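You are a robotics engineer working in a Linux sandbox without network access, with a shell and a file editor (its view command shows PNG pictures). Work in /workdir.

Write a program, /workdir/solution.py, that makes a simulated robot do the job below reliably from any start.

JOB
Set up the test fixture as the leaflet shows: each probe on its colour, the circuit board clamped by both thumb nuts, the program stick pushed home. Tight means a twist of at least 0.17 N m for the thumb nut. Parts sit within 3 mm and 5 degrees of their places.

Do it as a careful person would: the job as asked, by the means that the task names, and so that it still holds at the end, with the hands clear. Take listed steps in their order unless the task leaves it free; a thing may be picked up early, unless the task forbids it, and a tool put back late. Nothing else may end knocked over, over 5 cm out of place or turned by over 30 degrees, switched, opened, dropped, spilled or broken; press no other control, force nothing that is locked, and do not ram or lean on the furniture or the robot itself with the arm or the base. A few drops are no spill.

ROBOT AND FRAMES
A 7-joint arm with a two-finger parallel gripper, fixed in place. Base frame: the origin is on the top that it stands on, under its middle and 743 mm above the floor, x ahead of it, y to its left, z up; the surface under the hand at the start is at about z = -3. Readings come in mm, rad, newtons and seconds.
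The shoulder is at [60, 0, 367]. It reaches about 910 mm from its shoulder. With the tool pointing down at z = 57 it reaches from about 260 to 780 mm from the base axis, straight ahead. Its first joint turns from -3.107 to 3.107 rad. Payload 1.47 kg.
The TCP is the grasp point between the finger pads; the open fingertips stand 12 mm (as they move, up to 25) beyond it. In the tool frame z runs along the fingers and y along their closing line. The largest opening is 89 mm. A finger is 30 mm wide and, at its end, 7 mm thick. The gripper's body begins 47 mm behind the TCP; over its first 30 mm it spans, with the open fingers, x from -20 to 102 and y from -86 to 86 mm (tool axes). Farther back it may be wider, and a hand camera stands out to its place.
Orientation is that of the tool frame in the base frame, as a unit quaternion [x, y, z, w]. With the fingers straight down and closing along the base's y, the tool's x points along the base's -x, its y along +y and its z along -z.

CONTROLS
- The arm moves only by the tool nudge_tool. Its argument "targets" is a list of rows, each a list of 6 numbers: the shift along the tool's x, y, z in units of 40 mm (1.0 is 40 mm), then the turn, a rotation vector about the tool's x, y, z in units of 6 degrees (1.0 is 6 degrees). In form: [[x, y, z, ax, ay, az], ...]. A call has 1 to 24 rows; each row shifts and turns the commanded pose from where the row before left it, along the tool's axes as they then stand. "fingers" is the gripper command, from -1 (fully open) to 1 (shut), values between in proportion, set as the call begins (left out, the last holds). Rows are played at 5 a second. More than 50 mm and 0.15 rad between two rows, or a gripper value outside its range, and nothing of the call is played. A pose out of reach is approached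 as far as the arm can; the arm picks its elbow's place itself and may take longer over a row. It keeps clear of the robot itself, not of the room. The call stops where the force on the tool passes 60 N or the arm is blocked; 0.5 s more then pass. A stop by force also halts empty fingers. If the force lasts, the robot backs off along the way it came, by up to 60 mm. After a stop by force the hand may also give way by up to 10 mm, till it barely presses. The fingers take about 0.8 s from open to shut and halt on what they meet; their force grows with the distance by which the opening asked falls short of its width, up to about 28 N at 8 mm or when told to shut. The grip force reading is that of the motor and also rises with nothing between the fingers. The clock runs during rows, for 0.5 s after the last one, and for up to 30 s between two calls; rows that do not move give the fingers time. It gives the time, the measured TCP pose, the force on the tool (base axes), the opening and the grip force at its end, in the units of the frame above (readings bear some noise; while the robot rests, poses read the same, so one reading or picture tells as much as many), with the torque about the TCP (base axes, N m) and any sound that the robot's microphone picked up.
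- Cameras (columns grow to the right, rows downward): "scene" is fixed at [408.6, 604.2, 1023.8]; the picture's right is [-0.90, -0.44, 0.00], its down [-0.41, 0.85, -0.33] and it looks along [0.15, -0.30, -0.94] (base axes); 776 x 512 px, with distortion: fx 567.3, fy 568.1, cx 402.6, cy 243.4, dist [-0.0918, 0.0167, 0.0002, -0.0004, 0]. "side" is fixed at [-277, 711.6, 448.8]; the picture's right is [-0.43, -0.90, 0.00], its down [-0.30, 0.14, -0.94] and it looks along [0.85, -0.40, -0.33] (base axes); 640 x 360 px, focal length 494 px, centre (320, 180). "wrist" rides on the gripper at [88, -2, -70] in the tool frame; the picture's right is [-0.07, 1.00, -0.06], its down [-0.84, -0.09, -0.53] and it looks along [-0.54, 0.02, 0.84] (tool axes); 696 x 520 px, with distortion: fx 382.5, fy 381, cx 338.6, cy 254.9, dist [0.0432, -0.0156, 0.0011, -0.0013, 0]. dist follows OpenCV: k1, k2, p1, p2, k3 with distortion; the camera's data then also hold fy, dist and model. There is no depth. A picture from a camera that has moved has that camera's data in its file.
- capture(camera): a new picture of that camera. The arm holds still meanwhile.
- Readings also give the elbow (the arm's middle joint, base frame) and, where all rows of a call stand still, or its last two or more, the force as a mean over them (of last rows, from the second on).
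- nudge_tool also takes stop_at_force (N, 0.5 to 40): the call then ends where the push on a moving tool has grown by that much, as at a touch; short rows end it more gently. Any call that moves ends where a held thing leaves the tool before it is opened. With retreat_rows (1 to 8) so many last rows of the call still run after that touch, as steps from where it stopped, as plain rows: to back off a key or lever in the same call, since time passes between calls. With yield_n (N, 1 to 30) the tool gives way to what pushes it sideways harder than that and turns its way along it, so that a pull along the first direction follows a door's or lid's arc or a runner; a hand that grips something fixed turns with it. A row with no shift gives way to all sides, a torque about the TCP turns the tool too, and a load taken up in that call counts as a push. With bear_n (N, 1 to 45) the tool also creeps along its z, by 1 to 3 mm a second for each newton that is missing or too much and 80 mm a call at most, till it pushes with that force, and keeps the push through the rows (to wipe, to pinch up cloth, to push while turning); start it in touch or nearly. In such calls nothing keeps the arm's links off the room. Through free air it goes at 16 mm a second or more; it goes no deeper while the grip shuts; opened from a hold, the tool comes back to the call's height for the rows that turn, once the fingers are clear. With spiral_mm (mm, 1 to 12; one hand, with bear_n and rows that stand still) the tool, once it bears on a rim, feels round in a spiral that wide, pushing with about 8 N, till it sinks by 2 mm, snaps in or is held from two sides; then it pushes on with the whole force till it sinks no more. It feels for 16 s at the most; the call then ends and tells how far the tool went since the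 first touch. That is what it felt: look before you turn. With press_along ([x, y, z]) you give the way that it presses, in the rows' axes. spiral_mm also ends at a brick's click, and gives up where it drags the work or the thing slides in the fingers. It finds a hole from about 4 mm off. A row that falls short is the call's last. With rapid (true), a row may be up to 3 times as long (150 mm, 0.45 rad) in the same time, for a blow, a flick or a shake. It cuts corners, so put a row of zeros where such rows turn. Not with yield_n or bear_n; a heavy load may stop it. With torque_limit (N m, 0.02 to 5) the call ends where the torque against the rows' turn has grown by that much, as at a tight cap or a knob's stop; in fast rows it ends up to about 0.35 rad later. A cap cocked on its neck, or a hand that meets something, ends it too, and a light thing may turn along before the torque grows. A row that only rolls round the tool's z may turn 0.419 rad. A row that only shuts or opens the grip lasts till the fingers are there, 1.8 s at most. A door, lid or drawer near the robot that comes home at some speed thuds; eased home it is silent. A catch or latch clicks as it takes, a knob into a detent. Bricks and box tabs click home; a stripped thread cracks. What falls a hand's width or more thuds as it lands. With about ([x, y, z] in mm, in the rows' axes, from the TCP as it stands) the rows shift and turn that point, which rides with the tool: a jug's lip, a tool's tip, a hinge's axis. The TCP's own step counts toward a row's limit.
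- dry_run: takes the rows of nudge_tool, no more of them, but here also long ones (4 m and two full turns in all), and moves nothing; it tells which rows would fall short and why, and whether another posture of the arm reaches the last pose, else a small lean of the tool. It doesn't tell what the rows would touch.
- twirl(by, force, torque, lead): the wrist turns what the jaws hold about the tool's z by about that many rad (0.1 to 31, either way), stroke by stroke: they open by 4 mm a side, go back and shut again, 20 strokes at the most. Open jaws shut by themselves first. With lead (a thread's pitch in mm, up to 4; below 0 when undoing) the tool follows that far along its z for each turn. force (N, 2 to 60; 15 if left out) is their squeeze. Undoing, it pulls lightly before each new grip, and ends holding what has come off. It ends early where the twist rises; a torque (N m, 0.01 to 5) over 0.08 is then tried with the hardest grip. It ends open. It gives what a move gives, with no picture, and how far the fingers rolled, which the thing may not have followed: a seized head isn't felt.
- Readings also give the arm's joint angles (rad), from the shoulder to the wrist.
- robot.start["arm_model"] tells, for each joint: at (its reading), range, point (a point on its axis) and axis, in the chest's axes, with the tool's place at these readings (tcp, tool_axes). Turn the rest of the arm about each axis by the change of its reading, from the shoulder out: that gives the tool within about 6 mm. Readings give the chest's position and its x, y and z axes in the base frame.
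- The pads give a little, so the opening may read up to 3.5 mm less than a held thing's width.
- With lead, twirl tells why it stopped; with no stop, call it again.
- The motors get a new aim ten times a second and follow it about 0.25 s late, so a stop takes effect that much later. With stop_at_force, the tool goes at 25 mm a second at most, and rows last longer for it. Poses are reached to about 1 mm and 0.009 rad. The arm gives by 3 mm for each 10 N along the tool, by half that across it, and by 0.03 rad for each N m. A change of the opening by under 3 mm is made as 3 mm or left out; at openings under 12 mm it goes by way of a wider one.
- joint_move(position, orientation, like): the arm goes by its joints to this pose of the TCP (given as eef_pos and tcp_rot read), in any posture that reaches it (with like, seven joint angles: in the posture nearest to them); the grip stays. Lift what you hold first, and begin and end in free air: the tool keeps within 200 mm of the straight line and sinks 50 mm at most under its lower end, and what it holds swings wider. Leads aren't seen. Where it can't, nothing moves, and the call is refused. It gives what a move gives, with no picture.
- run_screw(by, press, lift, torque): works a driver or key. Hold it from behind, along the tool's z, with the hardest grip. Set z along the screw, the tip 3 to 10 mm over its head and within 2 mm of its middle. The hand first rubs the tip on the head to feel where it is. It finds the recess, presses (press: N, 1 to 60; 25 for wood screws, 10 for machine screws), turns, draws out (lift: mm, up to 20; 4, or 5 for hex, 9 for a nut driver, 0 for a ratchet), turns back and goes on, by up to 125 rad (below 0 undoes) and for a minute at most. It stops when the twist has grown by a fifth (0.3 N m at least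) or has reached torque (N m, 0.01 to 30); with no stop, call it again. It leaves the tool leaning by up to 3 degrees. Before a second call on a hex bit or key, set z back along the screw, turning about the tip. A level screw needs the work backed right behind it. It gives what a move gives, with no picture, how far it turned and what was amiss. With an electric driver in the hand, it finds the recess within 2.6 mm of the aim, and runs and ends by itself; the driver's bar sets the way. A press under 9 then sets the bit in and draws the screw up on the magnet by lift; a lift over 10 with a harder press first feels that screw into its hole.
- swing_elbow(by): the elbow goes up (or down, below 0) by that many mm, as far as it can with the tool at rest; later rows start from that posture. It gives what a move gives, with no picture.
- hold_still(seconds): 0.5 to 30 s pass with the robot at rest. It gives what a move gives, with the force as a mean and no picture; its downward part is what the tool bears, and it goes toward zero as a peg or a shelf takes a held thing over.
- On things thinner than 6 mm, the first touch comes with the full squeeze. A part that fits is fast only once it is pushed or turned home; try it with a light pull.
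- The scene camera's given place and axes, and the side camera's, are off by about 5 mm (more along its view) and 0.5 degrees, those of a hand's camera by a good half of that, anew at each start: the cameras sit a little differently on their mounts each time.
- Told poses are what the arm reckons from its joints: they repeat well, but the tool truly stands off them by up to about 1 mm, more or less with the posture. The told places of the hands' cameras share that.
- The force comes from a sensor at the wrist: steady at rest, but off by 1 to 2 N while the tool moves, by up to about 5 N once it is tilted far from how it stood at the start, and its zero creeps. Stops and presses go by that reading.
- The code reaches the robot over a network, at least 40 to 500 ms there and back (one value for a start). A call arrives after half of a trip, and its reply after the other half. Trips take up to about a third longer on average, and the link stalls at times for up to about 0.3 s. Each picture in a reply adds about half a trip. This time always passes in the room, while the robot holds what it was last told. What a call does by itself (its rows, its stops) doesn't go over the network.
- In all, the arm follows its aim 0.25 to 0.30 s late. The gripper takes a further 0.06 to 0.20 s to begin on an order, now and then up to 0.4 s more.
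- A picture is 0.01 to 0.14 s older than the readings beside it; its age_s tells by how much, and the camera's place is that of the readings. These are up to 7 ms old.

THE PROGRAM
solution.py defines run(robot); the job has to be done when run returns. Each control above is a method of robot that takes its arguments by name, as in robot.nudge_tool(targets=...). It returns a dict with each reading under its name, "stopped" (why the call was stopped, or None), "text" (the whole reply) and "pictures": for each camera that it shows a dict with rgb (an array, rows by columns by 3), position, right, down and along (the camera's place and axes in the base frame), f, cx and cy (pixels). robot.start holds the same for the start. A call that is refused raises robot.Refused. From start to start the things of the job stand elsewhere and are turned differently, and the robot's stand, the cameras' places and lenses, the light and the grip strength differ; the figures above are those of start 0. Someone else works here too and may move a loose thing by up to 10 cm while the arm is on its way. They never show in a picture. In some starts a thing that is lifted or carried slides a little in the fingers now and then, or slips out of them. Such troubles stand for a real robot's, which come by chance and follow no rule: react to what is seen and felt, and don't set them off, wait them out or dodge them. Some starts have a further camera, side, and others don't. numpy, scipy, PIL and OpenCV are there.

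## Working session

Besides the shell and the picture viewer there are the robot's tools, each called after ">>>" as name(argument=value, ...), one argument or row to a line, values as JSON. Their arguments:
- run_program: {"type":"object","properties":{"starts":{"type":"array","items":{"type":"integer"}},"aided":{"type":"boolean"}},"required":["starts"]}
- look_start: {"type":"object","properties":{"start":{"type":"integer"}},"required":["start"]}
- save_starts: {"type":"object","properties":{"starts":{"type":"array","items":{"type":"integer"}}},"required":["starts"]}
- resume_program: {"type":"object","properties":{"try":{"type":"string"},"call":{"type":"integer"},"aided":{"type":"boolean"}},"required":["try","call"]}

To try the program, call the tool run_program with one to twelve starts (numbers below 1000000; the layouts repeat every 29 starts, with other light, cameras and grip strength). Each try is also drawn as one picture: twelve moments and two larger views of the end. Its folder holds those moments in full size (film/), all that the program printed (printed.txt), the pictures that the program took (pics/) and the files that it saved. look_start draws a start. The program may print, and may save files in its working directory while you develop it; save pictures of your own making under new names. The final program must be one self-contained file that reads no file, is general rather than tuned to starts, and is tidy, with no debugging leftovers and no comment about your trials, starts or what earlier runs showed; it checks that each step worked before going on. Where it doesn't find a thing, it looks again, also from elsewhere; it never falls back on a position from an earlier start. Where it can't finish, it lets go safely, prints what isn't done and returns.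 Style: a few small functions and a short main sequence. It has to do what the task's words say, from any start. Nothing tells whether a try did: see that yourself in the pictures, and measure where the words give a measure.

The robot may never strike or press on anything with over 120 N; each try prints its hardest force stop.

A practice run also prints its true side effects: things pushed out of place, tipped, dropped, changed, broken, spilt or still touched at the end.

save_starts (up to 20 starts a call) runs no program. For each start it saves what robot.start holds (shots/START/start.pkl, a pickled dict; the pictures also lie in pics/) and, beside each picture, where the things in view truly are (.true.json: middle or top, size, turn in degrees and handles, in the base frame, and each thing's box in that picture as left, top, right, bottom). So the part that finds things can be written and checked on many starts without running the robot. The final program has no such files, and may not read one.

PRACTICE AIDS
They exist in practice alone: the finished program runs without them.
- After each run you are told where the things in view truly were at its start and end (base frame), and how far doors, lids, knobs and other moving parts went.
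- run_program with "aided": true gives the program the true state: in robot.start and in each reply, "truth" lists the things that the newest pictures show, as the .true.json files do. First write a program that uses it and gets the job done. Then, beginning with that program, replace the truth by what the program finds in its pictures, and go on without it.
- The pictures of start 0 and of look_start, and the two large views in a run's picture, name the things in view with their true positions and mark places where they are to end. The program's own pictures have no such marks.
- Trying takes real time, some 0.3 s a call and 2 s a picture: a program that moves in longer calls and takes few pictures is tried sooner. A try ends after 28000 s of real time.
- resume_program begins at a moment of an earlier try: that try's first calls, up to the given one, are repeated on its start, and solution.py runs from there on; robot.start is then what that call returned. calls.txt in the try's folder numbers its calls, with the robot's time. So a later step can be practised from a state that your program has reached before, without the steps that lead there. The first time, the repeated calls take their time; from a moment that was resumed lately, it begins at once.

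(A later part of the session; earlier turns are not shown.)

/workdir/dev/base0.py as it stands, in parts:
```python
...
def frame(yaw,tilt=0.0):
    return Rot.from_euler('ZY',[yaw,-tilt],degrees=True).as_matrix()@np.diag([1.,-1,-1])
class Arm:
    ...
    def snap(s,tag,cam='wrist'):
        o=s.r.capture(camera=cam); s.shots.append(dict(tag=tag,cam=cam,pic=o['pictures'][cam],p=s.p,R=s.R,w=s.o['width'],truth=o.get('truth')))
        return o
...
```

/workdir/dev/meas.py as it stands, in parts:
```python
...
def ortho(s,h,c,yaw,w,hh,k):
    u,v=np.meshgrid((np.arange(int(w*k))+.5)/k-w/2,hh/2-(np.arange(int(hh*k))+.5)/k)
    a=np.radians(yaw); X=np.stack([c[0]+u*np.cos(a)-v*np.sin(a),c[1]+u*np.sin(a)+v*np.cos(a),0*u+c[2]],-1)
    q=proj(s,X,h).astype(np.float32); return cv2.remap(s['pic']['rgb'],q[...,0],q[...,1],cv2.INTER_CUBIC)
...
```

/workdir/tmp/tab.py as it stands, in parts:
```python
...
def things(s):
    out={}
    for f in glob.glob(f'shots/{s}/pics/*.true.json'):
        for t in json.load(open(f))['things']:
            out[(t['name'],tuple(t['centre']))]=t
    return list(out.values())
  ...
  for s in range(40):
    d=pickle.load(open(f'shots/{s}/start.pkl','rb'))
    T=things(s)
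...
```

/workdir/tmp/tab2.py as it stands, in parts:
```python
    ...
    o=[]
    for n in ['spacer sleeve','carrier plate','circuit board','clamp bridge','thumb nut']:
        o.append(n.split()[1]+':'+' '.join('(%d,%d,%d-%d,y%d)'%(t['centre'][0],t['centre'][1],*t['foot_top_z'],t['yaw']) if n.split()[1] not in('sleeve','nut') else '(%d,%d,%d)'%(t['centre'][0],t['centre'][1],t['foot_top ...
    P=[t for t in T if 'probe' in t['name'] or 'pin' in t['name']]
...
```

View /workdir/tmp/a.png

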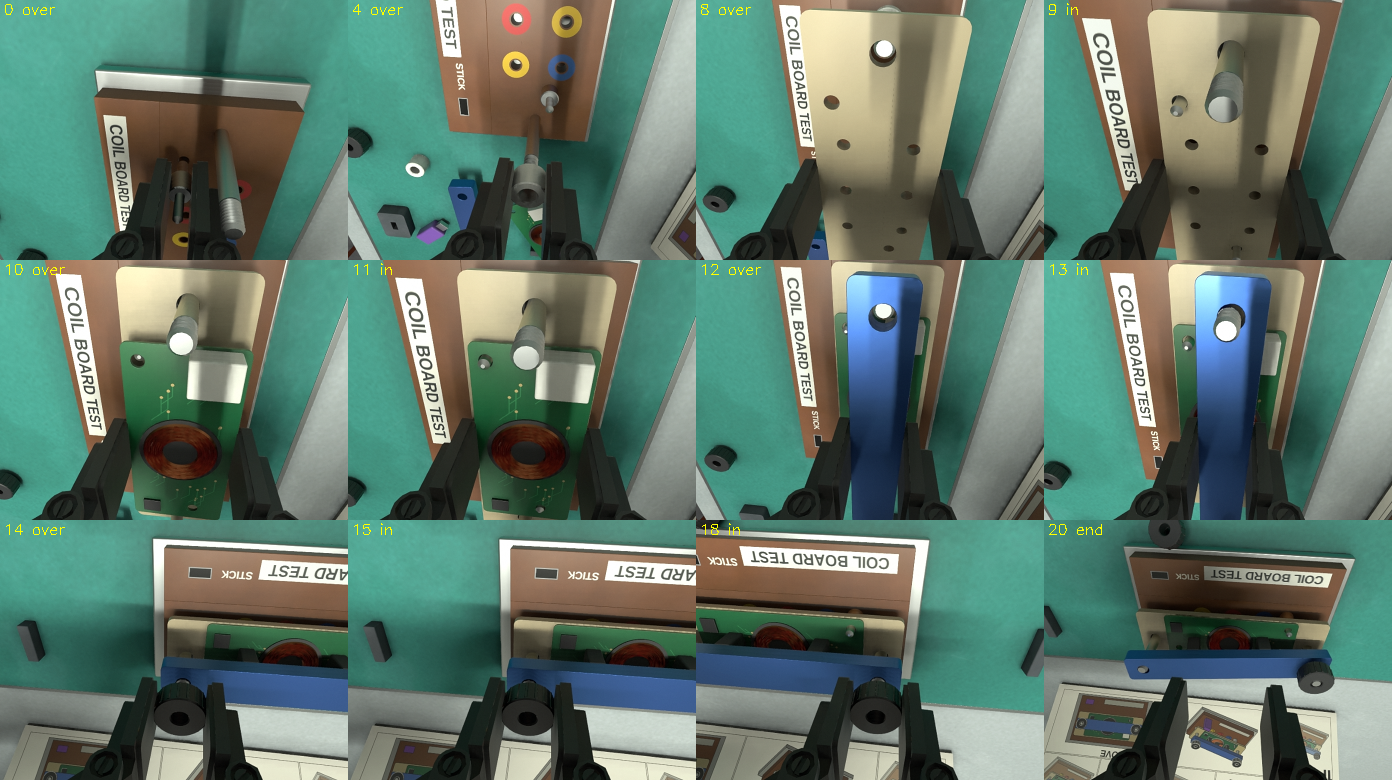

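```bash
mkdir -p /workdir/src; cd /workdir; cat > src/10_geom.py <<'E'
"""Sets up the coil board test fixture in the order of its leaflet.

Lengths are mm, angles degrees unless named otherwise, and poses 4 x 4 matrices.
The fixture's frame lies on its top between the studs: x to the right, y away from its label.
"""
import itertools
from dataclasses import dataclass, field
from functools import cached_property

import cv2
import numpy as np
from numpy.linalg import inv, norm
from scipy import ndimage
from scipy.optimize import least_squares
from scipy.spatial.transform import Rotation

# ---------------------------------------------------------------- geometry

UP = np.array([0.0, 0.0, 1.0])


def pose(position=(0, 0, 0), heading=0.0, tilt=0.0, roll=0.0):
    """A pose whose x axis points to `heading` and is raised by `tilt`."""
    matrix = np.eye(4)
    matrix[:3, :3] = Rotation.from_euler("ZYX", [heading, -tilt, roll], degrees=True).as_matrix()
    matrix[:3, 3] = position
    return matrix


def twist(steps):
    """Poses from rows of a shift and a rotation vector."""
    steps = np.asarray(steps, float)
    matrix = np.tile(np.eye(4), steps.shape[:-1] + (1, 1))
    matrix[..., :3, :3] = Rotation.from_rotvec(steps[..., 3:], degrees=True).as_matrix()
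    matrix[..., :3, 3] = steps[..., :3]
    return matrix


def untwist(matrix):
    return np.r_[matrix[:3, 3], Rotation.from_matrix(matrix[:3, :3]).as_rotvec(degrees=True)]


def shifted(matrix, shift):
    result = matrix.copy()
    result[..., :3, 3] += shift
    return result


def carry(matrix, points):
    """Points taken through one pose or a stack of poses."""
    points = np.asarray(points, float)
    if points.ndim == 1:
        return matrix[..., :3, :3] @ points + matrix[..., :3, 3]
    return points @ np.swapaxes(matrix[..., :3, :3], -1, -2) + matrix[..., None, :3, 3]


def unit(vectors):
    return vectors / (norm(vectors, axis=-1, keepdims=True) + 1e-12)


def wrap(angle):
    return (angle + 180) % 360 - 180


def heading_of(matrix):
    return np.degrees(np.arctan2(matrix[..., 1, 0], matrix[..., 0, 0]))


def lean_of(matrix):
    """The angle between a pose's z axis and the vertical."""
    return np.degrees(np.arccos(np.clip(matrix[..., 2, 2], -1, 1)))


def circle(radius, x=0.0, y=0.0):
    angles = np.linspace(0, 2 * np.pi, int(np.clip(4 * radius, 8, 36)), endpoint=False)
    return np.c_[x + radius * np.cos(angles), y + radius * np.sin(angles)]


def rectangle(length, width, x=0.0, y=0.0):
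    return np.array([[1, 1], [-1, 1], [-1, -1], [1, -1]]) * [length / 2, width / 2] + [x, y]


def rim(outline, z):
    """Points along a circle or rectangle at height z, with their tangents."""
    following = np.roll(outline, -1, 0)
    if len(outline) > 4:
        points, tangents = outline, following - np.roll(outline, 1, 0)
    else:
        sides = [(a, b - a, int(2 * norm(b - a) ** 0.5)) for a, b in zip(outline, following)]
        points = np.vstack([a + np.linspace(0.08, 0.92, n)[:, None] * d for a, d, n in sides])
        tangents = np.vstack([np.tile(d, (n, 1)) for _, d, n in sides])
    return np.c_[points, np.full(len(points), z)], np.c_[unit(tangents), np.zeros(len(points))]


class Solid:
    """A convex outline drawn up from one height to another."""

    def __init__(self, outline, low, high):
        self.outline, self.low, self.high = outline, low, high
        along = unit(np.roll(outline, -1, 0) - outline)
        outward = np.c_[along[:, 1], -along[:, 0]]
        self.normals = np.vstack([np.c_[outward, np.zeros(len(outward))], UP, -UP])
        self.offsets = np.r_[(outward * outline).sum(1), high, -low]
        self.corners = np.vstack([np.c_[outline, np.full(len(outline), z)] for z in (low, high)])

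    def hides(self, points, eye, grow=-0.15):
        """Which of the lines from the points to the eye pass through this solid."""
        room = self.offsets + grow - points @ self.normals.T
        rate = (eye - points) @ self.normals.T + 1e-9
        enter = np.where(rate < 0, room / rate, 0).max(1)
        leave = np.where(rate > 0, room / rate, 1).min(1)
        return enter < leave

    def flanks(self, eye):
        """Points on the upright edges, which for a cylinder depend on the eye."""
        feet = self.outline
        if len(feet) > 4:
            centre = feet.mean(0)
            radius, toward = norm(feet[0] - centre), eye[:2] - centre
            near = min(radius / (norm(toward) + 1e-9), 1)
            across = unit(toward[::-1] * [1, -1]) * np.sqrt(1 - near ** 2)
            feet = centre + radius * (near * unit(toward) + np.array([across, -across]))
        heights = np.linspace(self.low, self.high, 2 + int(2 * (self.high - self.low) ** 0.5))[1:-1]
        points = np.array([[*foot, z] for foot in feet for z in heights])
        return points, np.tile(UP, (len(points), 1))

    def skin(self, spacing):
        """Points on the side walls, about `spacing` apart."""
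        ring = np.vstack([np.linspace(a, b, int(np.ceil(norm(b - a) / spacing)), endpoint=False)
                          for a, b in zip(self.outline, np.roll(self.outline, -1, 0))])
        heights = np.linspace(self.low, self.high, 2 + int((self.high - self.low) / spacing))
        return np.vstack([np.c_[ring, np.full(len(ring), z)] for z in heights])


class Shape:
    """Solids, and marks (outline, height, +1 if facing up or -1) such as the rims of holes."""

    def __init__(self, solids, marks=()):
        self.solids = solids
        loops = [(s.outline, z, 0) for s in solids for z in (s.low, s.high)] + list(marks)
        rims = [rim(outline, z) for outline, z, _ in loops]
        self.points, self.tangents = (np.vstack(side) for side in zip(*rims))
        self.facing = np.concatenate([np.full(len(r[0]), loop[2]) for r, loop in zip(rims, loops)])

    def edges(self, eye):
        """The edge points and tangents that show from the eye, in the shape's frame."""
        front = self.facing * (eye[2] - self.points[:, 2]) >= 0
        pieces = [(self.points[front], self.tangents[front])] + [s.flanks(eye) for s in self.solids]
        points, tangents = (np.vstack(side) for side in zip(*pieces))
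        shown = norm(np.cross(tangents, unit(eye - points)), axis=1) > 0.3
        for solid in self.solids:
            shown &= ~solid.hides(points, eye)
        return points[shown], tangents[shown]


def holes(circles, low, high):
    return [(outline, z, side) for outline in circles for z, side in ((low, -1), (high, 1))]


E
cat > dev/lay.py <<'E'
import sys,pickle,json
exec(open('src/10_geom.py').read())
sys.path.insert(0,'dev'); sys.path.insert(0,'tmp')
import meas; from tab import things
np.set_printoptions(precision=2,suppress=True,linewidth=200)
def feat(im):
    f=im.astype(np.float32)+8; return np.dstack([np.log(f[...,0]/f[...,1]),np.log(f[...,2]/f[...,1])])
d=pickle.load(open('shots/3/start.pkl','rb')); s3={'pic':d['pictures']['scene']}
out={};ims=[]
for s in range(29):
    d=pickle.load(open(f'shots/{s}/start.pkl','rb')); v={'pic':d['pictures']['scene']}; T=things(s)
    zm=[t for t in T if t['name']=='clamp bridge'][0]['foot_top_z'][0]
    c=np.mean([t['centre'] for t in T if t['name'] in('carrier plate','circuit board')],0); c[2]=zm+24
    pl,bo=[np.array([t['centre'] for t in T if t['name']==n][0]) for n in('carrier plate','circuit board')]
    y0=np.degrees(np.arctan2(*(bo-pl)[1::-1]))
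    tp=feat(meas.ortho(s3,np.zeros(6),[484.5,124.64,33.28],179.89,200,150,1)); best=(-1,)
    for y in np.arange(y0-14,y0+14,.5):
        r=cv2.matchTemplate(feat(meas.ortho(v,np.zeros(6),c,y,340,290,1)),tp,cv2.TM_CCOEFF_NORMED); _,m,_,l=cv2.minMaxLoc(r)
        if m>best[0]: best=(m,y,carry(pose(c,y),[l[0]-70,70-l[1],0]))
    out[s]=best; print(s,round(best[0],2),round(best[1],1),best[2].round(),'robot at',carry(inv(pose(best[2],best[1])),[0,0,0])[:2].round(),end='\n' if s%2 else ' | ')
    im=meas.ortho(v,np.zeros(6),carry(pose(best[2],best[1]),[0,-20,-36]),best[1],900,560,.39); cv2.putText(im,str(s),(3,14),0,.5,(255,255,0))
    for vv in (100,): cv2.line(im,(0,int((280-vv-20)*.39)),(400,int((280-vv-20)*.39)),(255,0,0))
    ims.append(im)
pickle.dump(out,open('tmp/fix.pkl','wb'))
ims=ims[:28]
cv2.imwrite('tmp/a.png',np.vstack([np.hstack(ims[i:i+4]) for i in range(0,28,4)])[...,::-1])
E
python3 dev/lay.py
```

```text
0 0.98 -173.4 [464. 197.  33.] robot at [484. 142.] | 1 0.98 174.5 [452.  64.  27.] robot at [444. 106.]
2 0.95 -184.6 [465.  67.  30.] robot at [458. 104.] | 3 1.0 -180.4 [484. 125.  33.] robot at [483. 128.]
4 0.97 174.7 [480.  75.  28.] robot at [471. 119.] | 5 0.92 -141.7 [467. 213.  33.] robot at [ 498. -123.]
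6 0.48 170.2 [454.  95.  32.] robot at [431. 171.] | 7 0.87 175.9 [500.  21.  34.] robot at [497.  57.]
8 0.99 -182.9 [486.  33.  28.] robot at [483.  57.] | 9 0.84 47.4 [464. 115.  35.] robot at [-399.  264.]
10 0.98 176.6 [476.  22.  31.] robot at [474.  50.] | 11 0.98 -177.6 [517.  10.  33.] robot at [517. -12.]
12 0.89 -136.4 [468. 213.  31.] robot at [ 486. -168.] | 13 0.98 -180.2 [468.  74.  35.] robot at [467.  75.]
14 0.98 174.0 [470.   7.  26.] robot at [466.  56.] | 15 0.23 189.1 [446. -43.  32.] robot at [ 434. -113.]
16 0.96 -177.0 [471.  41.  29.] robot at [473.  16.] | 17 0.97 -179.3 [462.  69.  31.] robot at [462.  63.]
18 0.76 -175.1 [504.  66.  33.] robot at [508.  23.] | 19 0.97 -176.1 [477.  81.  34.] robot at [481.  48.]
20 0.8 -176.1 [539.  15.  32.] robot at [539. -22.] | 21 0.96 136.3 [ 362. -376.   28.] robot at [522. -21.]
22 0.98 -178.7 [470. 140.  36.] robot at [473. 129.] | 23 0.98 178.8 [457. 134.  34.] robot at [454. 144.]
24 0.97 -6.5 [ 345. -313.   31.] robot at [-378.  271.] | 25 0.96 -178.9 [466.  49.  26.] robot at [467.  40.]
26 0.9 -180.3 [502. 101.  31.] robot at [501. 104.] | 27 0.82 -176.6 [456.  98.  32.] robot at [461.  71.]
28 0.97 -177.4 [525.  15.  34.] robot at [525.  -9.] | 
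```

View /workdir/tmp/a.png

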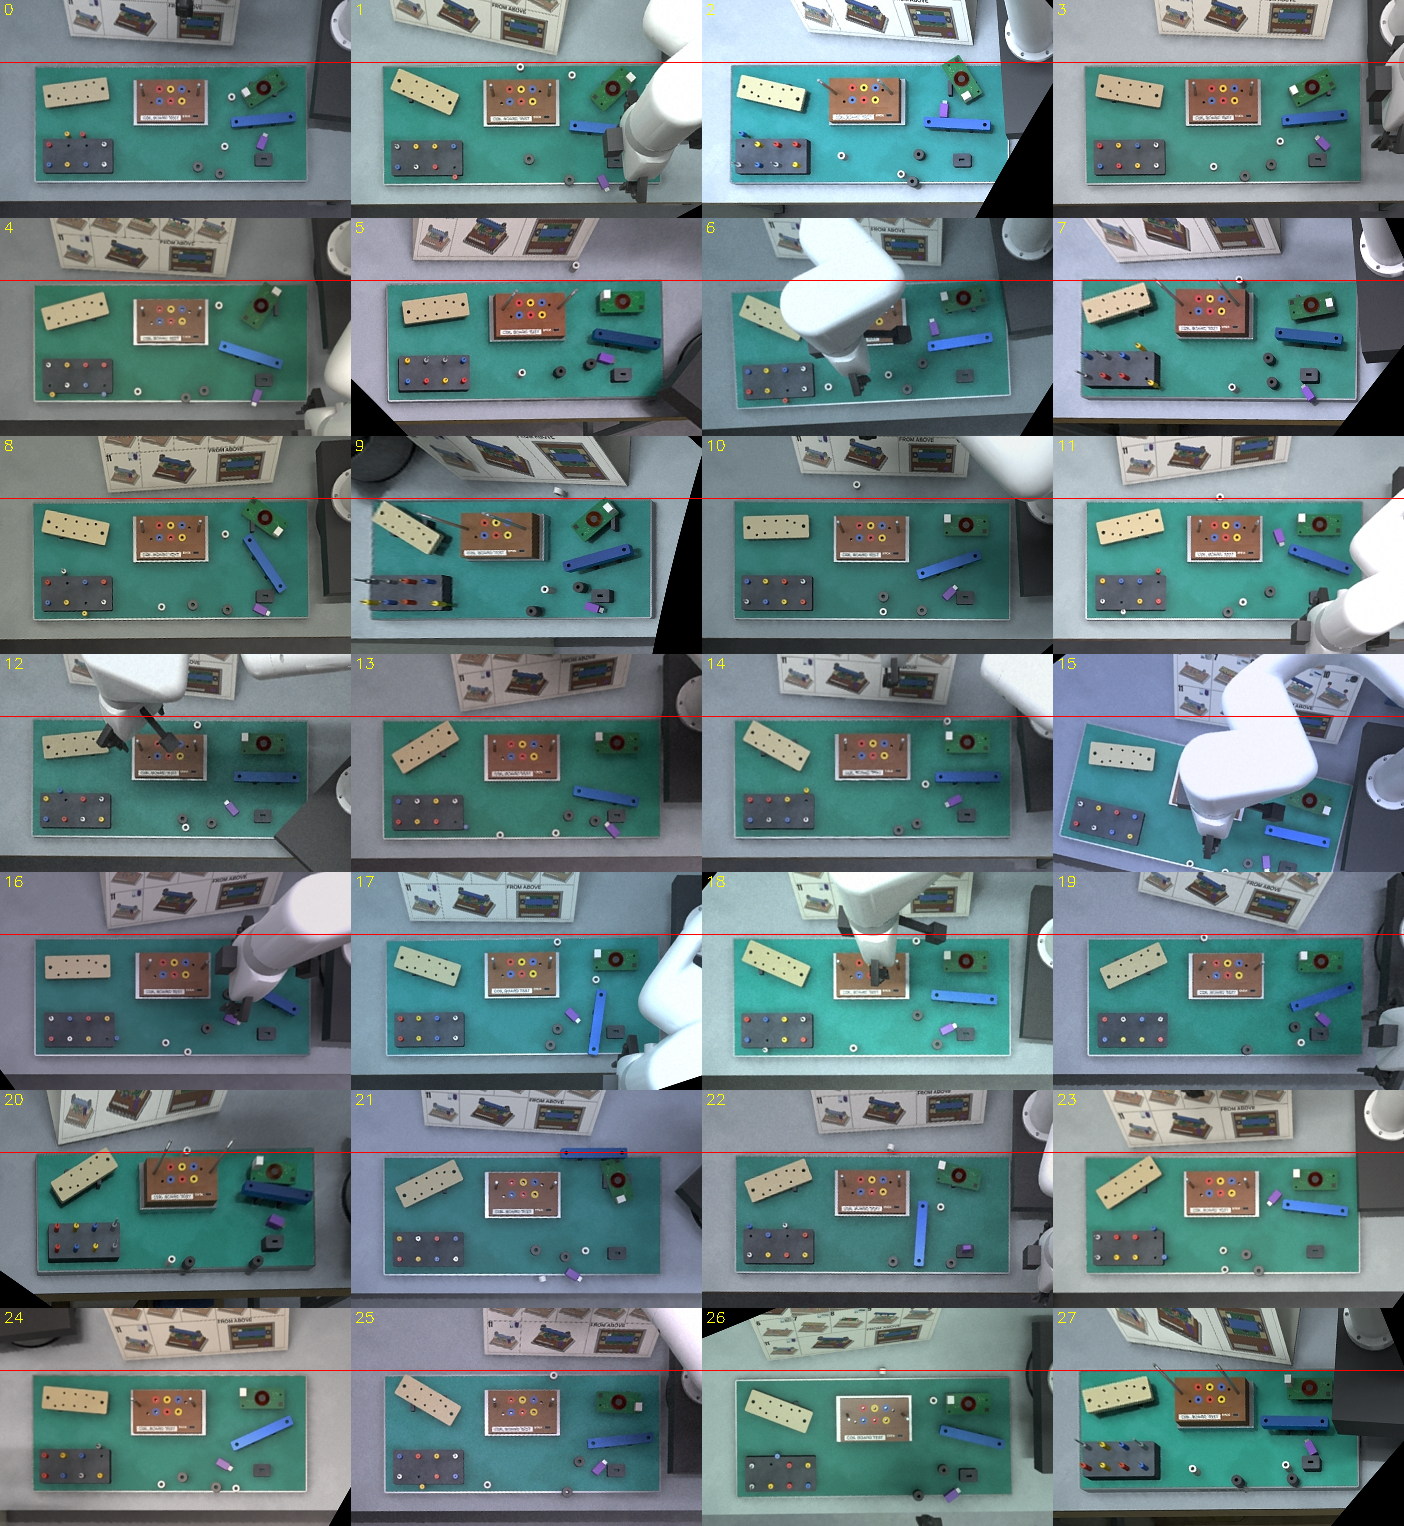

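```bash
cd /workdir; cat > src/20_parts.py <<'E'
# ---------------------------------------------------------------- the kit

MAT, TABLE = -24.0, -36.0           # heights in the fixture's frame
MAT_OUTLINE = rectangle(700, 300, 0, -60)
RACK = MAT + 14
STUDS, STUD_TOP = [(-68, 0), (68, 0)], 57.0
RINGS = [(x, y) for y in (15, -15) for x in (-28, 0, 28)]
PIN_HOLES = [(-48, -19), (46, 9)]
SOCKET = (62, -53)

FIXTURE = Shape(
    [Solid(rectangle(170, 106, 0, -13.7), -16, 0), Solid(rectangle(190, 116, 0, -13.7), MAT, -16)]
    + [Solid(circle(4, *stud), 0, STUD_TOP) for stud in STUDS],
    [(outline, 0, 1) for outline in [circle(8.85, *ring) for ring in RINGS]
     + [rectangle(100, 12, -25, -56.7), rectangle(14.6, 7.1, *SOCKET)]])
PROBE = Shape([Solid(circle(5.95), 0, 11.5), Solid(circle(3), -12, 0), Solid(circle(1.5), 11.5, 18)])
PIN = Shape([Solid(circle(5.95), 0, 11.5), Solid(circle(3), -12, 0), Solid(circle(2.4), 11.5, 24.5)])
SLEEVE = Shape([Solid(circle(9), 0, 14)], holes([circle(4.55)], 0, 14))
NUT = Shape([Solid(circle(12.8), 0, 15)], holes([circle(4.3)], 0, 15))
STICK = Shape([Solid(rectangle(12, 20), 0, 33), Solid(rectangle(4.5, 12), -10, 0)])
PLATE = Shape([Solid(rectangle(162, 56), 0, 5)],
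              holes([circle(4.55, *at) for at in STUDS] + [circle(3.05, *at) for at in PIN_HOLES]
                    + [circle(2.85, *at) for at in RINGS], 0, 5))
BOARD = Shape([Solid(rectangle(112, 52), 0, 1.6), Solid(rectangle(16, 20, -46, 13), 1.6, 12.6)],
              holes([circle(2.95, *at) for at in PIN_HOLES], 0, 1.6)
              + [(circle(20.5), 2.2, 1), (circle(18.4), 3.1, 1), (circle(8.5), 3.1, 1),
                 (rectangle(10, 10, 46, -14.5), 2.8, 1)])
BRIDGE = Shape([Solid(rectangle(162, 24), 16, 26)]
               + [Solid(rectangle(10, 18, x), 0, 16) for x in (-30, 30)],
               holes([circle(4.55, *at) for at in STUDS], 16, 26))


E
cat > src/30_vision.py <<'E'
# ---------------------------------------------------------------- pictures

def fingertip(width):
    """How far the fingertips stand beyond the TCP at this opening."""
    return np.sqrt(54.7 ** 2 - (width / 2 - 9) ** 2) - 29.7


def finger_solids(width):
    """The stepped fingers in the tool's frame."""
    tip = fingertip(width)
    steps = [(30, 7, 0, 17), (30, 14, 17, 39), (32, 26, 39, 62)]
    return [Solid(rectangle(wide, thick, 0, side * (width + thick) / 2), tip - far, tip - near)
            for wide, thick, near, far in steps for side in (-1, 1)]


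def sample(image, pixels):
    flat = pixels.reshape(-1, pixels.shape[-2], 2).astype(np.float32)
    values = cv2.remap(image, flat, None, cv2.INTER_LINEAR, borderMode=cv2.BORDER_REPLICATE)
    return values.reshape(pixels.shape[:-1] + image.shape[2:])


def edge_field(tones, knee):
    """Edge strength from 0 to 1 as a vector at twice the angle of the edge's normal."""
    dx = cv2.Scharr(tones, cv2.CV_32F, 1, 0, scale=1 / 32)
    dy = cv2.Scharr(tones, cv2.CV_32F, 0, 1, scale=1 / 32)
    xx, yy, xy = (dx * dx).sum(2), (dy * dy).sum(2), (dx * dy).sum(2)
    return np.dstack([xx - yy, 2 * xy]) / (xx + yy + knee * np.sqrt(xx + yy) + 0.1)[..., None]


def doubled(normals):
    x, y = normals[..., 0], normals[..., 1]
    return np.stack([x * x - y * y, 2 * x * y], -1)


class View:
    """An undistorted picture with its camera's pose and, from the wrist, the hand's."""

    def __init__(self, picture, correction=np.eye(4), mount=None, width=0.0):
        self.focus = np.array([picture["f"], picture.get("fy", picture["f"])])
        self.centre = np.array([picture["cx"], picture["cy"]])
        self.size = np.array(picture["rgb"].shape[1::-1])
        lens = np.vstack([np.c_[np.diag(self.focus), self.centre], UP])
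        source, _ = cv2.initUndistortRectifyMap(
            lens, np.array(picture.get("dist", [0.0] * 5), float), None, lens,
            tuple(self.size.tolist()), cv2.CV_32FC2)
        self.rgb = cv2.remap(np.ascontiguousarray(picture["rgb"], np.uint8), source, None,
                             cv2.INTER_CUBIC, borderMode=cv2.BORDER_REPLICATE)
        self.framed = np.pad(((source > 3) & (source < self.size - 4)).all(2)[3:-3, 3:-3], 3).astype(np.uint8)
        axes = np.c_[picture["right"], picture["down"], picture["along"]]
        self.told = twist(np.r_[picture["position"], Rotation.from_matrix(axes).as_rotvec(degrees=True)])
        self.eye = self.told @ correction
        self.tool = None if mount is None else self.told @ inv(mount)
        self.fingers = [] if mount is None else finger_solids(width)

    @cached_property
    def tones(self):
        """The picture with its grain smoothed and its dark tones spread out."""
        return 16 * np.sqrt(cv2.GaussianBlur(self.rgb.astype(np.float32), (0, 0), 0.7) + 4)

    @cached_property
    def field(self):
        return cv2.GaussianBlur(edge_field(self.tones, 5), (0, 0), 0.8)

    @cached_property
    def open_area(self):
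        """The pixels that the fingers leave free."""
        mask = self.framed.copy()
        for solid in self.fingers:
            corners = self.project(carry(self.tool, solid.corners))
            cv2.fillConvexPoly(mask, cv2.convexHull(corners.astype(np.int32)), 0)
        return cv2.erode(mask, np.ones((9, 9), np.uint8))

    def project(self, points):
        local = (points - self.eye[:3, 3]) @ self.eye[:3, :3]
        return local[..., :2] / np.maximum(local[..., 2:], 1) * self.focus + self.centre

    def ground(self, pixels, height):
        """Where the rays through the pixels meet a level plane."""
        rays = np.c_[(pixels - self.centre) / self.focus, np.ones(len(pixels))] @ self.eye[:3, :3].T
        return self.eye[:3, 3] + rays * (height - self.eye[2, 3]) / np.minimum(rays[:, 2:], -0.01)

    def outline(self, shape, place, others=()):
        """The visible edge points of a shape (in its frame) and their normals in the picture."""
        points, tangents = shape.edges(carry(inv(place), self.eye[:3, 3]))
        world = carry(place, points)
        pixels = self.project(world)
        shown = sample(self.framed, pixels) > 0
        for solids, at in [(self.fingers, self.tool)] + [(s.solids, at) for s, at in others]:
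            for solid in solids:
                shown &= ~solid.hides(carry(inv(at), world), carry(inv(at), self.eye[:3, 3]), 0.3)
        along = unit(self.project(carry(place, points + 0.1 * tangents)) - pixels)
        return points[shown], along[shown, ::-1] * [1, -1]

    def nearest_edges(self, pixels, normals, reach):
        """The edge that each pixel finds along its normal, and a weight for its strength."""
        steps = np.arange(-reach - 1, reach + 1.01, 0.25)
        profile = sample(self.tones, pixels + steps[:, None, None] * normals)
        slope, steps = norm(profile[8:] - profile[:-8], axis=2) / 2, steps[4:-4]
        peaks = slope * (slope >= ndimage.maximum_filter1d(slope, 5, axis=0))
        peaks[[0, -1]] = 0
        best = (np.sqrt(peaks) * np.exp(-(steps[:, None] / reach) ** 2)).argmax(0)
        strength = peaks[best, np.arange(len(pixels))]
        return pixels + steps[best, None] * normals, strength ** 2 / (strength ** 2 + 9)


def agreement(views, outlines, places):
    """How well the pictures' edges bear out an outline at each of several poses, up to 1."""
    total, count = np.zeros(len(places)), 0
    for view, (points, normals) in zip(views, outlines):
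        if len(points):
            found = sample(view.field, view.project(carry(places, points)))
            total += (found * doubled(normals)).sum((1, 2))
            count += len(points)
    return total / max(count, 25)


def varied(place, steps, axes):
    """A pose shifted and turned about its own origin, along the axes of another frame."""
    frame = shifted(axes, place[:3, 3] - axes[:3, 3])
    return frame @ twist(steps) @ inv(frame) @ place


def search(shape, views, place, spread, axes=np.eye(4), others=(), rounds=4, tries=700):
    """The best of many random poses round a guess, in narrowing rounds."""
    random = np.random.default_rng(0)
    for level in range(rounds):
        outlines = [view.outline(shape, place, others) for view in views]
        steps = random.normal(size=(tries, 6)) * spread * 0.55 ** level
        steps[0] = 0
        places = varied(place, steps, axes)
        scores = agreement(views, outlines, places)
        place = places[scores.argmax()]
    return place, scores.max()


def refine(shape, views, place_in, spread, others=(), reaches=(4, 3, 2, 2)):
    """The parameters that lay a shape, posed by place_in(parameters, view), on the edges."""
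    spread = np.asarray(spread, float)
    scaled = np.zeros(len(spread))

    def misfit(trial):
        return np.concatenate([0.5 * trial] + [
            weights * ((view.project(carry(place_in(trial * spread, view), points)) - found) * normals).sum(1)
            for view, points, normals, found, weights in matches])

    for reach in reaches:
        matches = []
        for view in views:
            place = place_in(scaled * spread, view)
            points, normals = view.outline(shape, place, others)
            if len(points):
                pixels = view.project(carry(place, points))
                found, weights = view.nearest_edges(pixels, normals, reach)
                weights = weights / (1 + (norm(found - pixels, axis=1) * 3 / reach) ** 2)
                matches.append((view, points, normals, found, 0.6 * np.sqrt(weights)))
        here = misfit(scaled)
        slopes = np.array([misfit(scaled + 0.01 * step) - here for step in np.eye(len(spread))]).T / 0.01
        scaled = scaled - np.linalg.lstsq(slopes, here, rcond=None)[0]
    return scaled * spread


def fit(shape, views, place, spread, axes=np.eye(4), others=()):
    """A pose that is right within a few pixels made exact, and its agreement."""
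    step = refine(shape, views, lambda trial, _: varied(place, trial, axes), spread, others)
    place = varied(place, step, axes)
    return place, agreement(views, [view.outline(shape, place, others) for view in views], place[None])[0]


class Chart:
    """A level grid, x to the right and y downward, on which pictures are laid out."""

    def __init__(self, frame, low, high, cell=1.0):
        self.frame, self.low, self.cell = frame, np.array(low, float), cell
        self.cells = np.dstack(np.meshgrid(*(np.arange(a, b, cell) for a, b in zip(low, high))))

    def index(self, points):
        return (points[..., :2] - self.low) / self.cell

    def layer(self, view, image, height):
        """One view's image as it falls on a plane, and where it is valid."""
        plane = np.dstack([self.cells, np.full(self.cells.shape[:2], height)])
        pixels = view.project(carry(self.frame, plane.reshape(-1, 3))).reshape(self.cells.shape)
        return sample(image, pixels), sample(view.open_area, pixels) > 0

    def edges(self, views, height):
        """The edges that the views agree on at this height."""
        total, count = 0, 0
        for view in views:
            tones, valid = self.layer(view, view.tones, height)
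            total, count = total + edge_field(tones, 5) * valid[..., None], count + valid
        return (total / np.maximum(count, 1.3)[..., None]).astype(np.float32)

    def match(self, edges, outlines, headings=(0,)):
        """For each cell, the best agreement of flat outlines centred there, and its heading."""
        points, tangents = (np.vstack(side) for side in zip(*(rim(line, 0) for line in outlines)))
        half = int(norm(points, axis=1).max() / self.cell) + 2
        best, turn = np.full(edges.shape[:2], -1.0), np.zeros(edges.shape[:2])
        for heading in headings:
            at = np.rint(carry(pose(heading=heading), points) / self.cell).astype(int) + half
            kernel = np.zeros((2 * half + 1, 2 * half + 1, 2), np.float32)
            np.add.at(kernel, (at[:, 1], at[:, 0]), -doubled(carry(pose(heading=heading), tangents)))
            score = sum(cv2.filter2D(edges[..., k], -1, kernel[..., k] / len(points),
                                     borderType=cv2.BORDER_CONSTANT) for k in (0, 1))
            turn[score > best] = heading
            best = np.maximum(best, score)
        return best, turn


E
cat > src/40_arm.py <<'E'
# ---------------------------------------------------------------- the arm

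SHOULDER = np.array([60.0, 0.0, 367.0])
OPEN = 88.8
ROW_UNITS = np.array([40, 40, 40, 6, 6, 6])


class Setback(Exception):
    """A step did not work out and has to be taken again."""


def azimuth(points):
    return np.degrees(np.arctan2(points[..., 1], points[..., 0] - SHOULDER[0]))


def hand(position, heading, tilt=0.0):
    """A pose of the tool: fingers down, its camera toward `heading`, fingertips leaning that way."""
    return pose(position, heading, tilt, 180)


def polar(tool):
    """Radius, azimuth, height, heading relative to the azimuth, tilt and roll of a tool pose."""
    at = tool[:3, 3]
    heading, pitch, roll = Rotation.from_matrix(tool[:3, :3] * [1, -1, -1]).as_euler("ZYX", degrees=True)
    return np.array([norm((at - SHOULDER)[:2]), azimuth(at), at[2], wrap(heading - azimuth(at)), -pitch, roll])


def arc(start, end):
    """Poses round the arm's base from one to another, which keep the wrist off its stops."""
    first, change = polar(start), polar(end) - polar(start)
    length = norm([change[0], np.radians(change[1]) * max(first[0], first[0] + change[0]), change[2]])
    turn = norm([change[1] + change[3], change[4]]) + abs(change[5])
    steps = np.linspace(first, first + change, 2 + int(max(length / 40, turn / 8)))[1:]
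    return [pose(carry(pose([SHOULDER[0], 0, z], around), [radius, 0, 0]), around + heading, tilt, 180 + roll)
            for radius, around, z, heading, tilt, roll in steps]


def line(start, end, step):
    change = untwist(inv(start) @ end)
    count = 1 + int(max(norm(change[:3]) / step, norm(change[3:]) / 7))
    return list(start @ twist(np.outer(np.arange(1, count + 1) / count, change)))


def wrist_of(tools):
    """About where the arm's wrist joint stands for these poses of the tool."""
    along = tools[..., :3, 2]
    flange = tools[..., :3, 3] - 247 * along
    outward = unit((flange - SHOULDER) * [1, 1, 0])
    return flange - 76 * unit(outward - (outward * along).sum(-1, keepdims=True) * along)


def strain(tools):
    """A cost that rises toward the limits of the arm's reach and joints, and is infinite beyond."""
    wrist = wrist_of(tools) - SHOULDER
    span, flange = norm(wrist, axis=-1), tools[..., :3, 3] - 247 * tools[..., :3, 2]
    radius = norm((flange - SHOULDER)[..., :2], axis=-1)
    turned = np.abs(wrap(heading_of(tools) - azimuth(flange)))
    cost = (np.maximum(span - 615, 0) / 15) ** 2 + (np.maximum(215 - radius, 0) / 30) ** 2
    cost = cost + (np.maximum(turned - 135, 0) / 20) ** 2
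    return np.where((span > 652) | (radius < 150), np.inf, cost)


class Arm:
    """Moves the tool to poses in the base frame and takes its pictures."""

    def __init__(self, robot):
        self.robot = robot
        self.read(robot.start)
        self.aim = self.tool
        self.correction = np.eye(4)
        self.mounts = [inv(self.tool) @ View(robot.capture(camera="wrist")["pictures"]["wrist"]).told]

    def read(self, reply):
        self.reply = reply
        self.tool = twist(np.r_[reply["eef_pos"], Rotation.from_quat(reply["tcp_rot"]).as_rotvec(degrees=True)])
        self.width = reply["width"]
        self.force = np.array(reply.get("mean force", reply["wrist_force"]))
        return reply["stopped"]

    @property
    def mount(self):
        """The wrist camera's told pose in the tool's frame, as a mean over the readings."""
        first = self.mounts[0]
        return first @ twist(np.median([untwist(inv(first) @ m) for m in self.mounts[:40]], axis=0))

    @property
    def camera(self):
        return self.mount @ self.correction

    def look(self):
        self.read(self.robot.hold_still(seconds=0.5))
        view = View(self.robot.capture(camera="wrist")["pictures"]["wrist"],
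                    self.correction, self.mount, self.width)
        self.mounts.append(inv(self.tool) @ view.told)
        return view

    def rows(self, path):
        return [(untwist(inv(a) @ b) / ROW_UNITS).round(6).tolist() for a, b in zip([self.aim] + path, path)]

    def follow(self, path, **options):
        """Plays a path and keeps track of the commanded pose; returns why it stopped, if it did."""
        for first in range(0, len(path), 24):
            piece = path[first:first + 24]
            stopped = self.read(self.robot.nudge_tool(targets=self.rows(piece), **options))
            error = untwist(inv(piece[-1]) @ self.tool)
            if stopped or "bear_n" in options or norm(error) > 3.5:
                self.aim = self.tool
                return stopped or "fell short"
            self.aim = piece[-1] @ twist(0.25 * error)
        return None

    def go(self, target, step=30.0, **options):
        return self.follow(line(self.aim, target, step), **options)

    def rise(self, height, step=20.0):
        return self.go(shifted(self.aim, height * UP), step)

    def open_to(self, width):
        command = float(np.clip(1 - 2 * width / OPEN, -1, 1))
        self.read(self.robot.nudge_tool(targets=[[0.0] * 6], fingers=command))

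    def reaches(self, path):
        sparse = path[::-(1 + len(path) // 22)][::-1]
        return "would fall short" not in self.robot.dry_run(targets=self.rows(sparse))["text"]

    @property
    def twisted(self):
        joints = self.reply["joint angles"]
        return abs(joints[2]) > 0.9 or abs(joints[4]) > 1.6

    def swing(self, target):
        """Goes by the joints to a pose in free air, with the elbow up."""
        _, around, _, turned, _, _ = np.radians(polar(target))
        self.read(self.robot.joint_move(
            position=target[:3, 3].tolist(),
            orientation=Rotation.from_matrix(target[:3, :3]).as_quat().tolist(),
            like=[float(around), 0.0, 0.0, 2.2, 0.0, 0.9, float(-turned)]))
        self.aim = self.tool


E
cat > src/50_bench.py <<'E'
# ---------------------------------------------------------------- finding the bench

def hsv(rgb):
    smooth = cv2.GaussianBlur(rgb.astype(np.float32), (0, 0), 1.0)
    return cv2.split(cv2.cvtColor(smooth, cv2.COLOR_RGB2HSV))


def mat_centre(view):
    """The middle of the largest strongly green patch that a fixed camera sees, or None."""
    hue, saturation, value = hsv(view.rgb * (100 / np.median(view.rgb, axis=(0, 1))))
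    labels, count = ndimage.label((abs(hue - 160) < 30) & (saturation > 0.35) & (value > 25))
    if not count:
        return None
    pixels = np.argwhere(labels == 1 + np.bincount(labels.ravel())[1:].argmax())[:, ::-1]
    middle = cv2.minAreaRect(view.ground(pixels, 0)[:, :2].astype(np.float32))[0]
    return np.r_[middle, 0] if len(pixels) > 2000 and 250 < norm(middle) < 800 else None


def spot_fixture(view):
    """The fixture's rough pose in a picture from high above, and its agreement."""
    middle = view.ground(view.centre[None], 30)[0]
    chart = Chart(pose(middle), (-380, -380), (380, 380), 2.0)
    outlines = [FIXTURE.solids[0].outline, rectangle(100, 12, -25, -56.7)] + [circle(8.85, *at) for at in RINGS]
    score, turn = chart.match(chart.edges([view], 0), outlines, range(0, 360, 3))
    cell = np.unravel_index(score.argmax(), score.shape)
    guesses = [pose(middle + [*chart.cells[cell], 0], turn[cell] + half) for half in (0, 180)]
    found = [search(FIXTURE, [view], guess, [2, 2, 5, 0, 0, 1.5])[0] for guess in guesses]
    return max((fit(FIXTURE, [view], at, [3, 3, 8, 0.1, 0.1, 2]) for at in found), key=lambda pair: pair[1])


def aimed(arm, target, heading, tilt, distance):
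    """The tool pose from which the target shows a little above the picture's middle."""
    return shifted(hand(target, heading, tilt),
                   -carry(hand((0, 0, 0), heading, tilt) @ arm.camera, distance * unit(np.array([0, -0.12, 1]))))


def find_fixture(arm):
    """Looks down from high over the mat, or else from places round it, until the fixture shows."""
    arm.rise(max(430 - arm.tool[2, 3], 0), 40)
    centre = mat_centre(View(arm.robot.capture(camera="scene")["pictures"]["scene"]))
    around = azimuth(arm.tool[:3, 3] if centre is None else centre)
    for turn, radius in [(0, 400), (-20, 400), (20, 400), (0, 520), (-45, 400), (45, 400), (-70, 400), (70, 400)]:
        arm.swing(hand(carry(pose(SHOULDER, around + turn), [radius, 0, 25]), around + turn, 25))
        place, score = spot_fixture(arm.look())
        if score > 0.3:
            return place
    raise Setback("the fixture was not found")


def calibrate(arm, fixture):
    """Finds how the wrist camera truly sits by viewing the fixture from many sides."""
    outward = azimuth(fixture[:3, 3])
    front = np.sign(wrap(heading_of(fixture) - 90 - outward))
    target = carry(fixture, [0, -20, 0])
    views = []
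    for turn, tilt, distance in [(0, 25, 290), (-30, 15, 240), (0, -8, 240), (45, 25, 220),
                                 (90, -8, 240), (135, 5, 230), (100, 25, 220)]:
        arm.follow(arc(arm.aim, aimed(arm, target, outward + front * turn, tilt, distance)))
        views.append(arm.look())
    singles = [fit(FIXTURE, [view], search(FIXTURE, [view], fixture, [3, 3, 3, 0, 0, 0.7])[0],
                   [3, 3, 3, 0.5, 0.5, 1]) for view in views]
    spread = np.array([5, 5, 5, 0.05, 0.05, 2, 3, 3, 4, 0.4, 0.4, 0.4])

    def place_in(trial, view):
        return view.told @ inv(twist(trial[6:])) @ inv(view.told) @ fixture @ twist(trial[:6])

    def misfit(trial):
        return np.concatenate([trial / spread] + [
            (view.project(carry(place_in(trial, view), FIXTURE.points[::9]))
             - view.project(carry(single, FIXTURE.points[::9]))).ravel()
            for view, (single, _) in zip(views, singles)])

    rough = least_squares(misfit, np.zeros(12), loss="soft_l1").x
    exact = rough + refine(FIXTURE, views, lambda trial, view: place_in(rough + trial, view), spread)
    arm.correction = twist(exact[6:])
    return fixture @ twist(exact[:6])


E
cat > dev/hook.py <<'E'

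# ---- development hooks
import pickle as _pk, time as _tm
np.set_printoptions(precision=2,suppress=True,linewidth=200)
_LOG=[]
_vi=View.__init__
def _vinit(self,picture,correction=np.eye(4),mount=None,width=0.0):
    _vi(self,picture,correction,mount,width); self.n=len(_LOG)
    import sys; f=sys._getframe(1); names=[]
    while f and len(names)<4: names.append(f.f_code.co_name); f=f.f_back
    _LOG.append(dict(pic=picture,correction=correction,mount=mount,width=width,tag='<'.join(n for n in names[1:] if n[0] not in '<_')))
View.__init__=_vinit
_run=run
def run(robot):
    t=_tm.time(); c=_tm.process_time()
    try: _run(robot)
    finally:
        _pk.dump(_LOG,open('shots.pkl','wb')); print('real',round(_tm.time()-t),'cpu',round(_tm.process_time()-c))
E
cat > dev/exp4.py <<'E'
def run(robot):
    arm=Arm(robot)
    f0=find_fixture(arm); F=calibrate(arm,f0)
    print(untwist(inv(f0)@F),untwist(arm.correction),untwist(F))
    side=np.sign(carry(inv(F),SHOULDER)[0])
    for x,y in [(-90,30),(-270,20),(-270,-140),(-90,-140),(90,-140),(270,-140),(270,20),(90,30)]:
        X=carry(F,[x*side,y,MAT]); C=[]
        for turn in (0,-30,30,-60,60):
            for tilt in range(-5,50,5):
                for d in (280,):
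                  for back in (0,40,80,120):
                    T=aimed(arm,X-back*unit((X-SHOULDER)*[1,1,0]),azimuth(X)+turn,tilt,d); e=(T@arm.camera)[:3,3]
                    C.append((strain(T)+(norm((e-X)[:2])/60)**2+abs(turn)/60+back/100,len(C),T,turn,tilt,back))
        c=min(C); r=arm.follow(arc(arm.aim,c[2])); arm.look()
        if r or arm.twisted: print(x,y,c[3:],r,arm.reply['joint angles'])
    _pk.dump((F,robot.capture(camera='scene').get('truth')),open('F.pkl','wb'))
E
cat src/[1-5]*.py dev/exp4.py dev/hook.py > solution.py
```

```text
(no output)
```

>>> run_program(
  starts=[5,9],
  aided=true,
)

```text
start 5: the program ran to its end; ended at 70 s after 52 calls; force stops 0; side effects: none; picture: runs/007_start5/film.png
truly, at the start (base frame, mm): red probe middle [505.0, 448.0, 27.0], turned 108.0 degrees; yellow probe middle [541.0, 477.0, 27.0], turned 84.0 degrees; blue probe middle [612.0, 536.0, 27.0], turned 150.0 degrees; blue probe middle [537.0, 409.0, 27.0], turned 165.0 degrees; red probe middle [576.0, 506.0, 27.0], turned -112.0 degrees; yellow probe middle [644.0, 497.0, 27.0], turned -39.0 degrees; locating pin middle [608.0, 468.0, 31.0], turned -47.0 degrees; locating pin middle [573.0, 439.0, 31.0], turned -86.0 degrees; spacer sleeve middle [404.0, 336.0, 16.0], turned 127.0 degrees; spacer sleeve middle [465.0, 29.0, 4.0], turned 51.0 degrees; carrier plate middle [671.0, 347.0, 24.0], turned -134.0 degrees; circuit board middle [319.0, 43.0, 27.0], turned -141.0 degrees; clamp bridge middle [256.0, 119.0, 22.0], turned 29.0 degrees; thumb nut middle [331.0, 275.0, 17.0], turned 149.0 degrees; thumb nut middle [284.0, 212.0, 17.0], turned -154.0 degrees; program stick middle [258.0, 173.0, 15.0], turned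 112.0 degrees
truly, at the end (base frame, mm): red probe middle [505.0, 448.0, 27.0], turned 108.0 degrees; yellow probe middle [541.0, 477.0, 27.0], turned 84.0 degrees; blue probe middle [612.0, 536.0, 27.0], turned 150.0 degrees; blue probe middle [537.0, 409.0, 27.0], turned 165.0 degrees; red probe middle [576.0, 506.0, 27.0], turned -112.0 degrees; yellow probe middle [644.0, 497.0, 27.0], turned -39.0 degrees; locating pin middle [608.0, 468.0, 31.0], turned -47.0 degrees; locating pin middle [573.0, 439.0, 31.0], turned -86.0 degrees; spacer sleeve middle [404.0, 336.0, 16.0], turned 127.0 degrees; spacer sleeve middle [465.0, 29.0, 4.0], turned 51.0 degrees; carrier plate middle [671.0, 347.0, 24.0], turned -134.0 degrees; circuit board middle [319.0, 43.0, 27.0], turned -141.0 degrees; clamp bridge middle [256.0, 119.0, 22.0], turned 29.0 degrees; thumb nut middle [331.0, 275.0, 17.0], turned 149.0 degrees; thumb nut middle [284.0, 212.0, 17.0], turned -154.0 degrees; program stick middle [258.0, 173.0, 15.0], turned 112.0 degrees
[ 2.41 -3.13  1.24 -0.08 -0.08 -0.31] [-2.85 -0.26 -0.53 -0.35 -0.05  0.26] [ 486.56  209.23   33.36   -0.05   -0.06 -140.64]
270 -140 (60, 30, 0) None [0.682, -1.499, -1.405, 3.063, -0.888, 1.382, -1.356]
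270 20 (60, 25, 0) None [0.267, -1.489, -1.353, 3.037, -0.97, 1.276, -1.047]
90 30 (0, 20, 0) None [1.274, -0.712, -1.176, 2.862, -1.281, 0.588, 0.864]
real 59 cpu 4

start 9: the program ran to its end; ended at 61 s after 52 calls; force stops 0; side effects: none; picture: runs/007_start9/film.png
truly, at the start (base frame, mm): red probe middle [393.0, -131.0, 29.0], turned -105.0 degrees; yellow probe middle [368.0, -233.0, 29.0], turned -12.0 degrees; blue probe middle [424.0, -97.0, 29.0], turned -125.0 degrees; blue probe middle [399.0, -199.0, 29.0], turned 58.0 degrees; red probe middle [430.0, -165.0, 29.0], turned -173.0 degrees; yellow probe middle [479.0, -116.0, 28.0], turned 47.0 degrees; locating pin middle [362.0, -165.0, 33.0], turned 0.0 degrees; locating pin middle [331.0, -199.0, 33.0], turned -121.0 degrees; spacer sleeve middle [619.0, 88.0, 18.0], turned -43.0 degrees; spacer sleeve middle [444.0, 266.0, 8.0], turned 40.0 degrees; carrier plate middle [283.0, -55.0, 26.0], turned 16.0 degrees; circuit board middle [575.0, 292.0, 30.0], turned -92.0 degrees; clamp bridge middle [660.0, 239.0, 24.0], turned -117.0 degrees; thumb nut middle [637.0, 29.0, 19.0], turned 143.0 degrees; thumb nut middle [671.0, 152.0, 19.0], turned -10.0 degrees; program stick middle [730.0, 143.0, 17.0], turned -60.0 degrees
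truly, at the end (base frame, mm): red probe middle [393.0, -131.0, 29.0], turned -105.0 degrees; yellow probe middle [368.0, -233.0, 29.0], turned -12.0 degrees; blue probe middle [424.0, -97.0, 29.0], turned -125.0 degrees; blue probe middle [399.0, -199.0, 29.0], turned 58.0 degrees; red probe middle [430.0, -165.0, 29.0], turned -173.0 degrees; yellow probe middle [479.0, -116.0, 28.0], turned 47.0 degrees; locating pin middle [362.0, -165.0, 33.0], turned 0.0 degrees; locating pin middle [331.0, -199.0, 33.0], turned -121.0 degrees; spacer sleeve middle [619.0, 88.0, 18.0], turned -43.0 degrees; spacer sleeve middle [444.0, 266.0, 8.0], turned 40.0 degrees; carrier plate middle [283.0, -55.0, 26.0], turned 16.0 degrees; circuit board middle [575.0, 292.0, 30.0], turned -92.0 degrees; clamp bridge middle [660.0, 239.0, 24.0], turned -117.0 degrees; thumb nut middle [637.0, 29.0, 19.0], turned 143.0 degrees; thumb nut middle [671.0, 152.0, 19.0], turned -10.0 degrees; program stick middle [730.0, 143.0, 17.0], turned -60.0 degrees
[-2.71  2.48  3.72 -0.14  0.22  0.3 ] [-1.29  5.11 -1.73  0.24  0.18 -0.25] [444.74 109.26  36.66  -0.11   0.21  47.81]
-90 30 (0, 30, 0) None [0.955, 0.023, -0.726, 2.599, -1.689, -0.113, 1.517]
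90 -140 (0, 30, 0) None [1.489, 0.353, -1.864, 2.756, -1.431, -0.429, 1.353]
270 -140 (0, 25, 0) None [1.272, 0.476, -2.114, 2.789, -1.813, -0.529, 1.709]
270 20 (-60, 30, 0) fell short [1.504, 2.053, -1.944, 2.899, -1.766, -1.623, 3.061]
90 30 (0, 20, 0) None [1.651, 1.229, -1.888, 2.836, -1.614, -1.297, 1.655]
real 55 cpu 4
```

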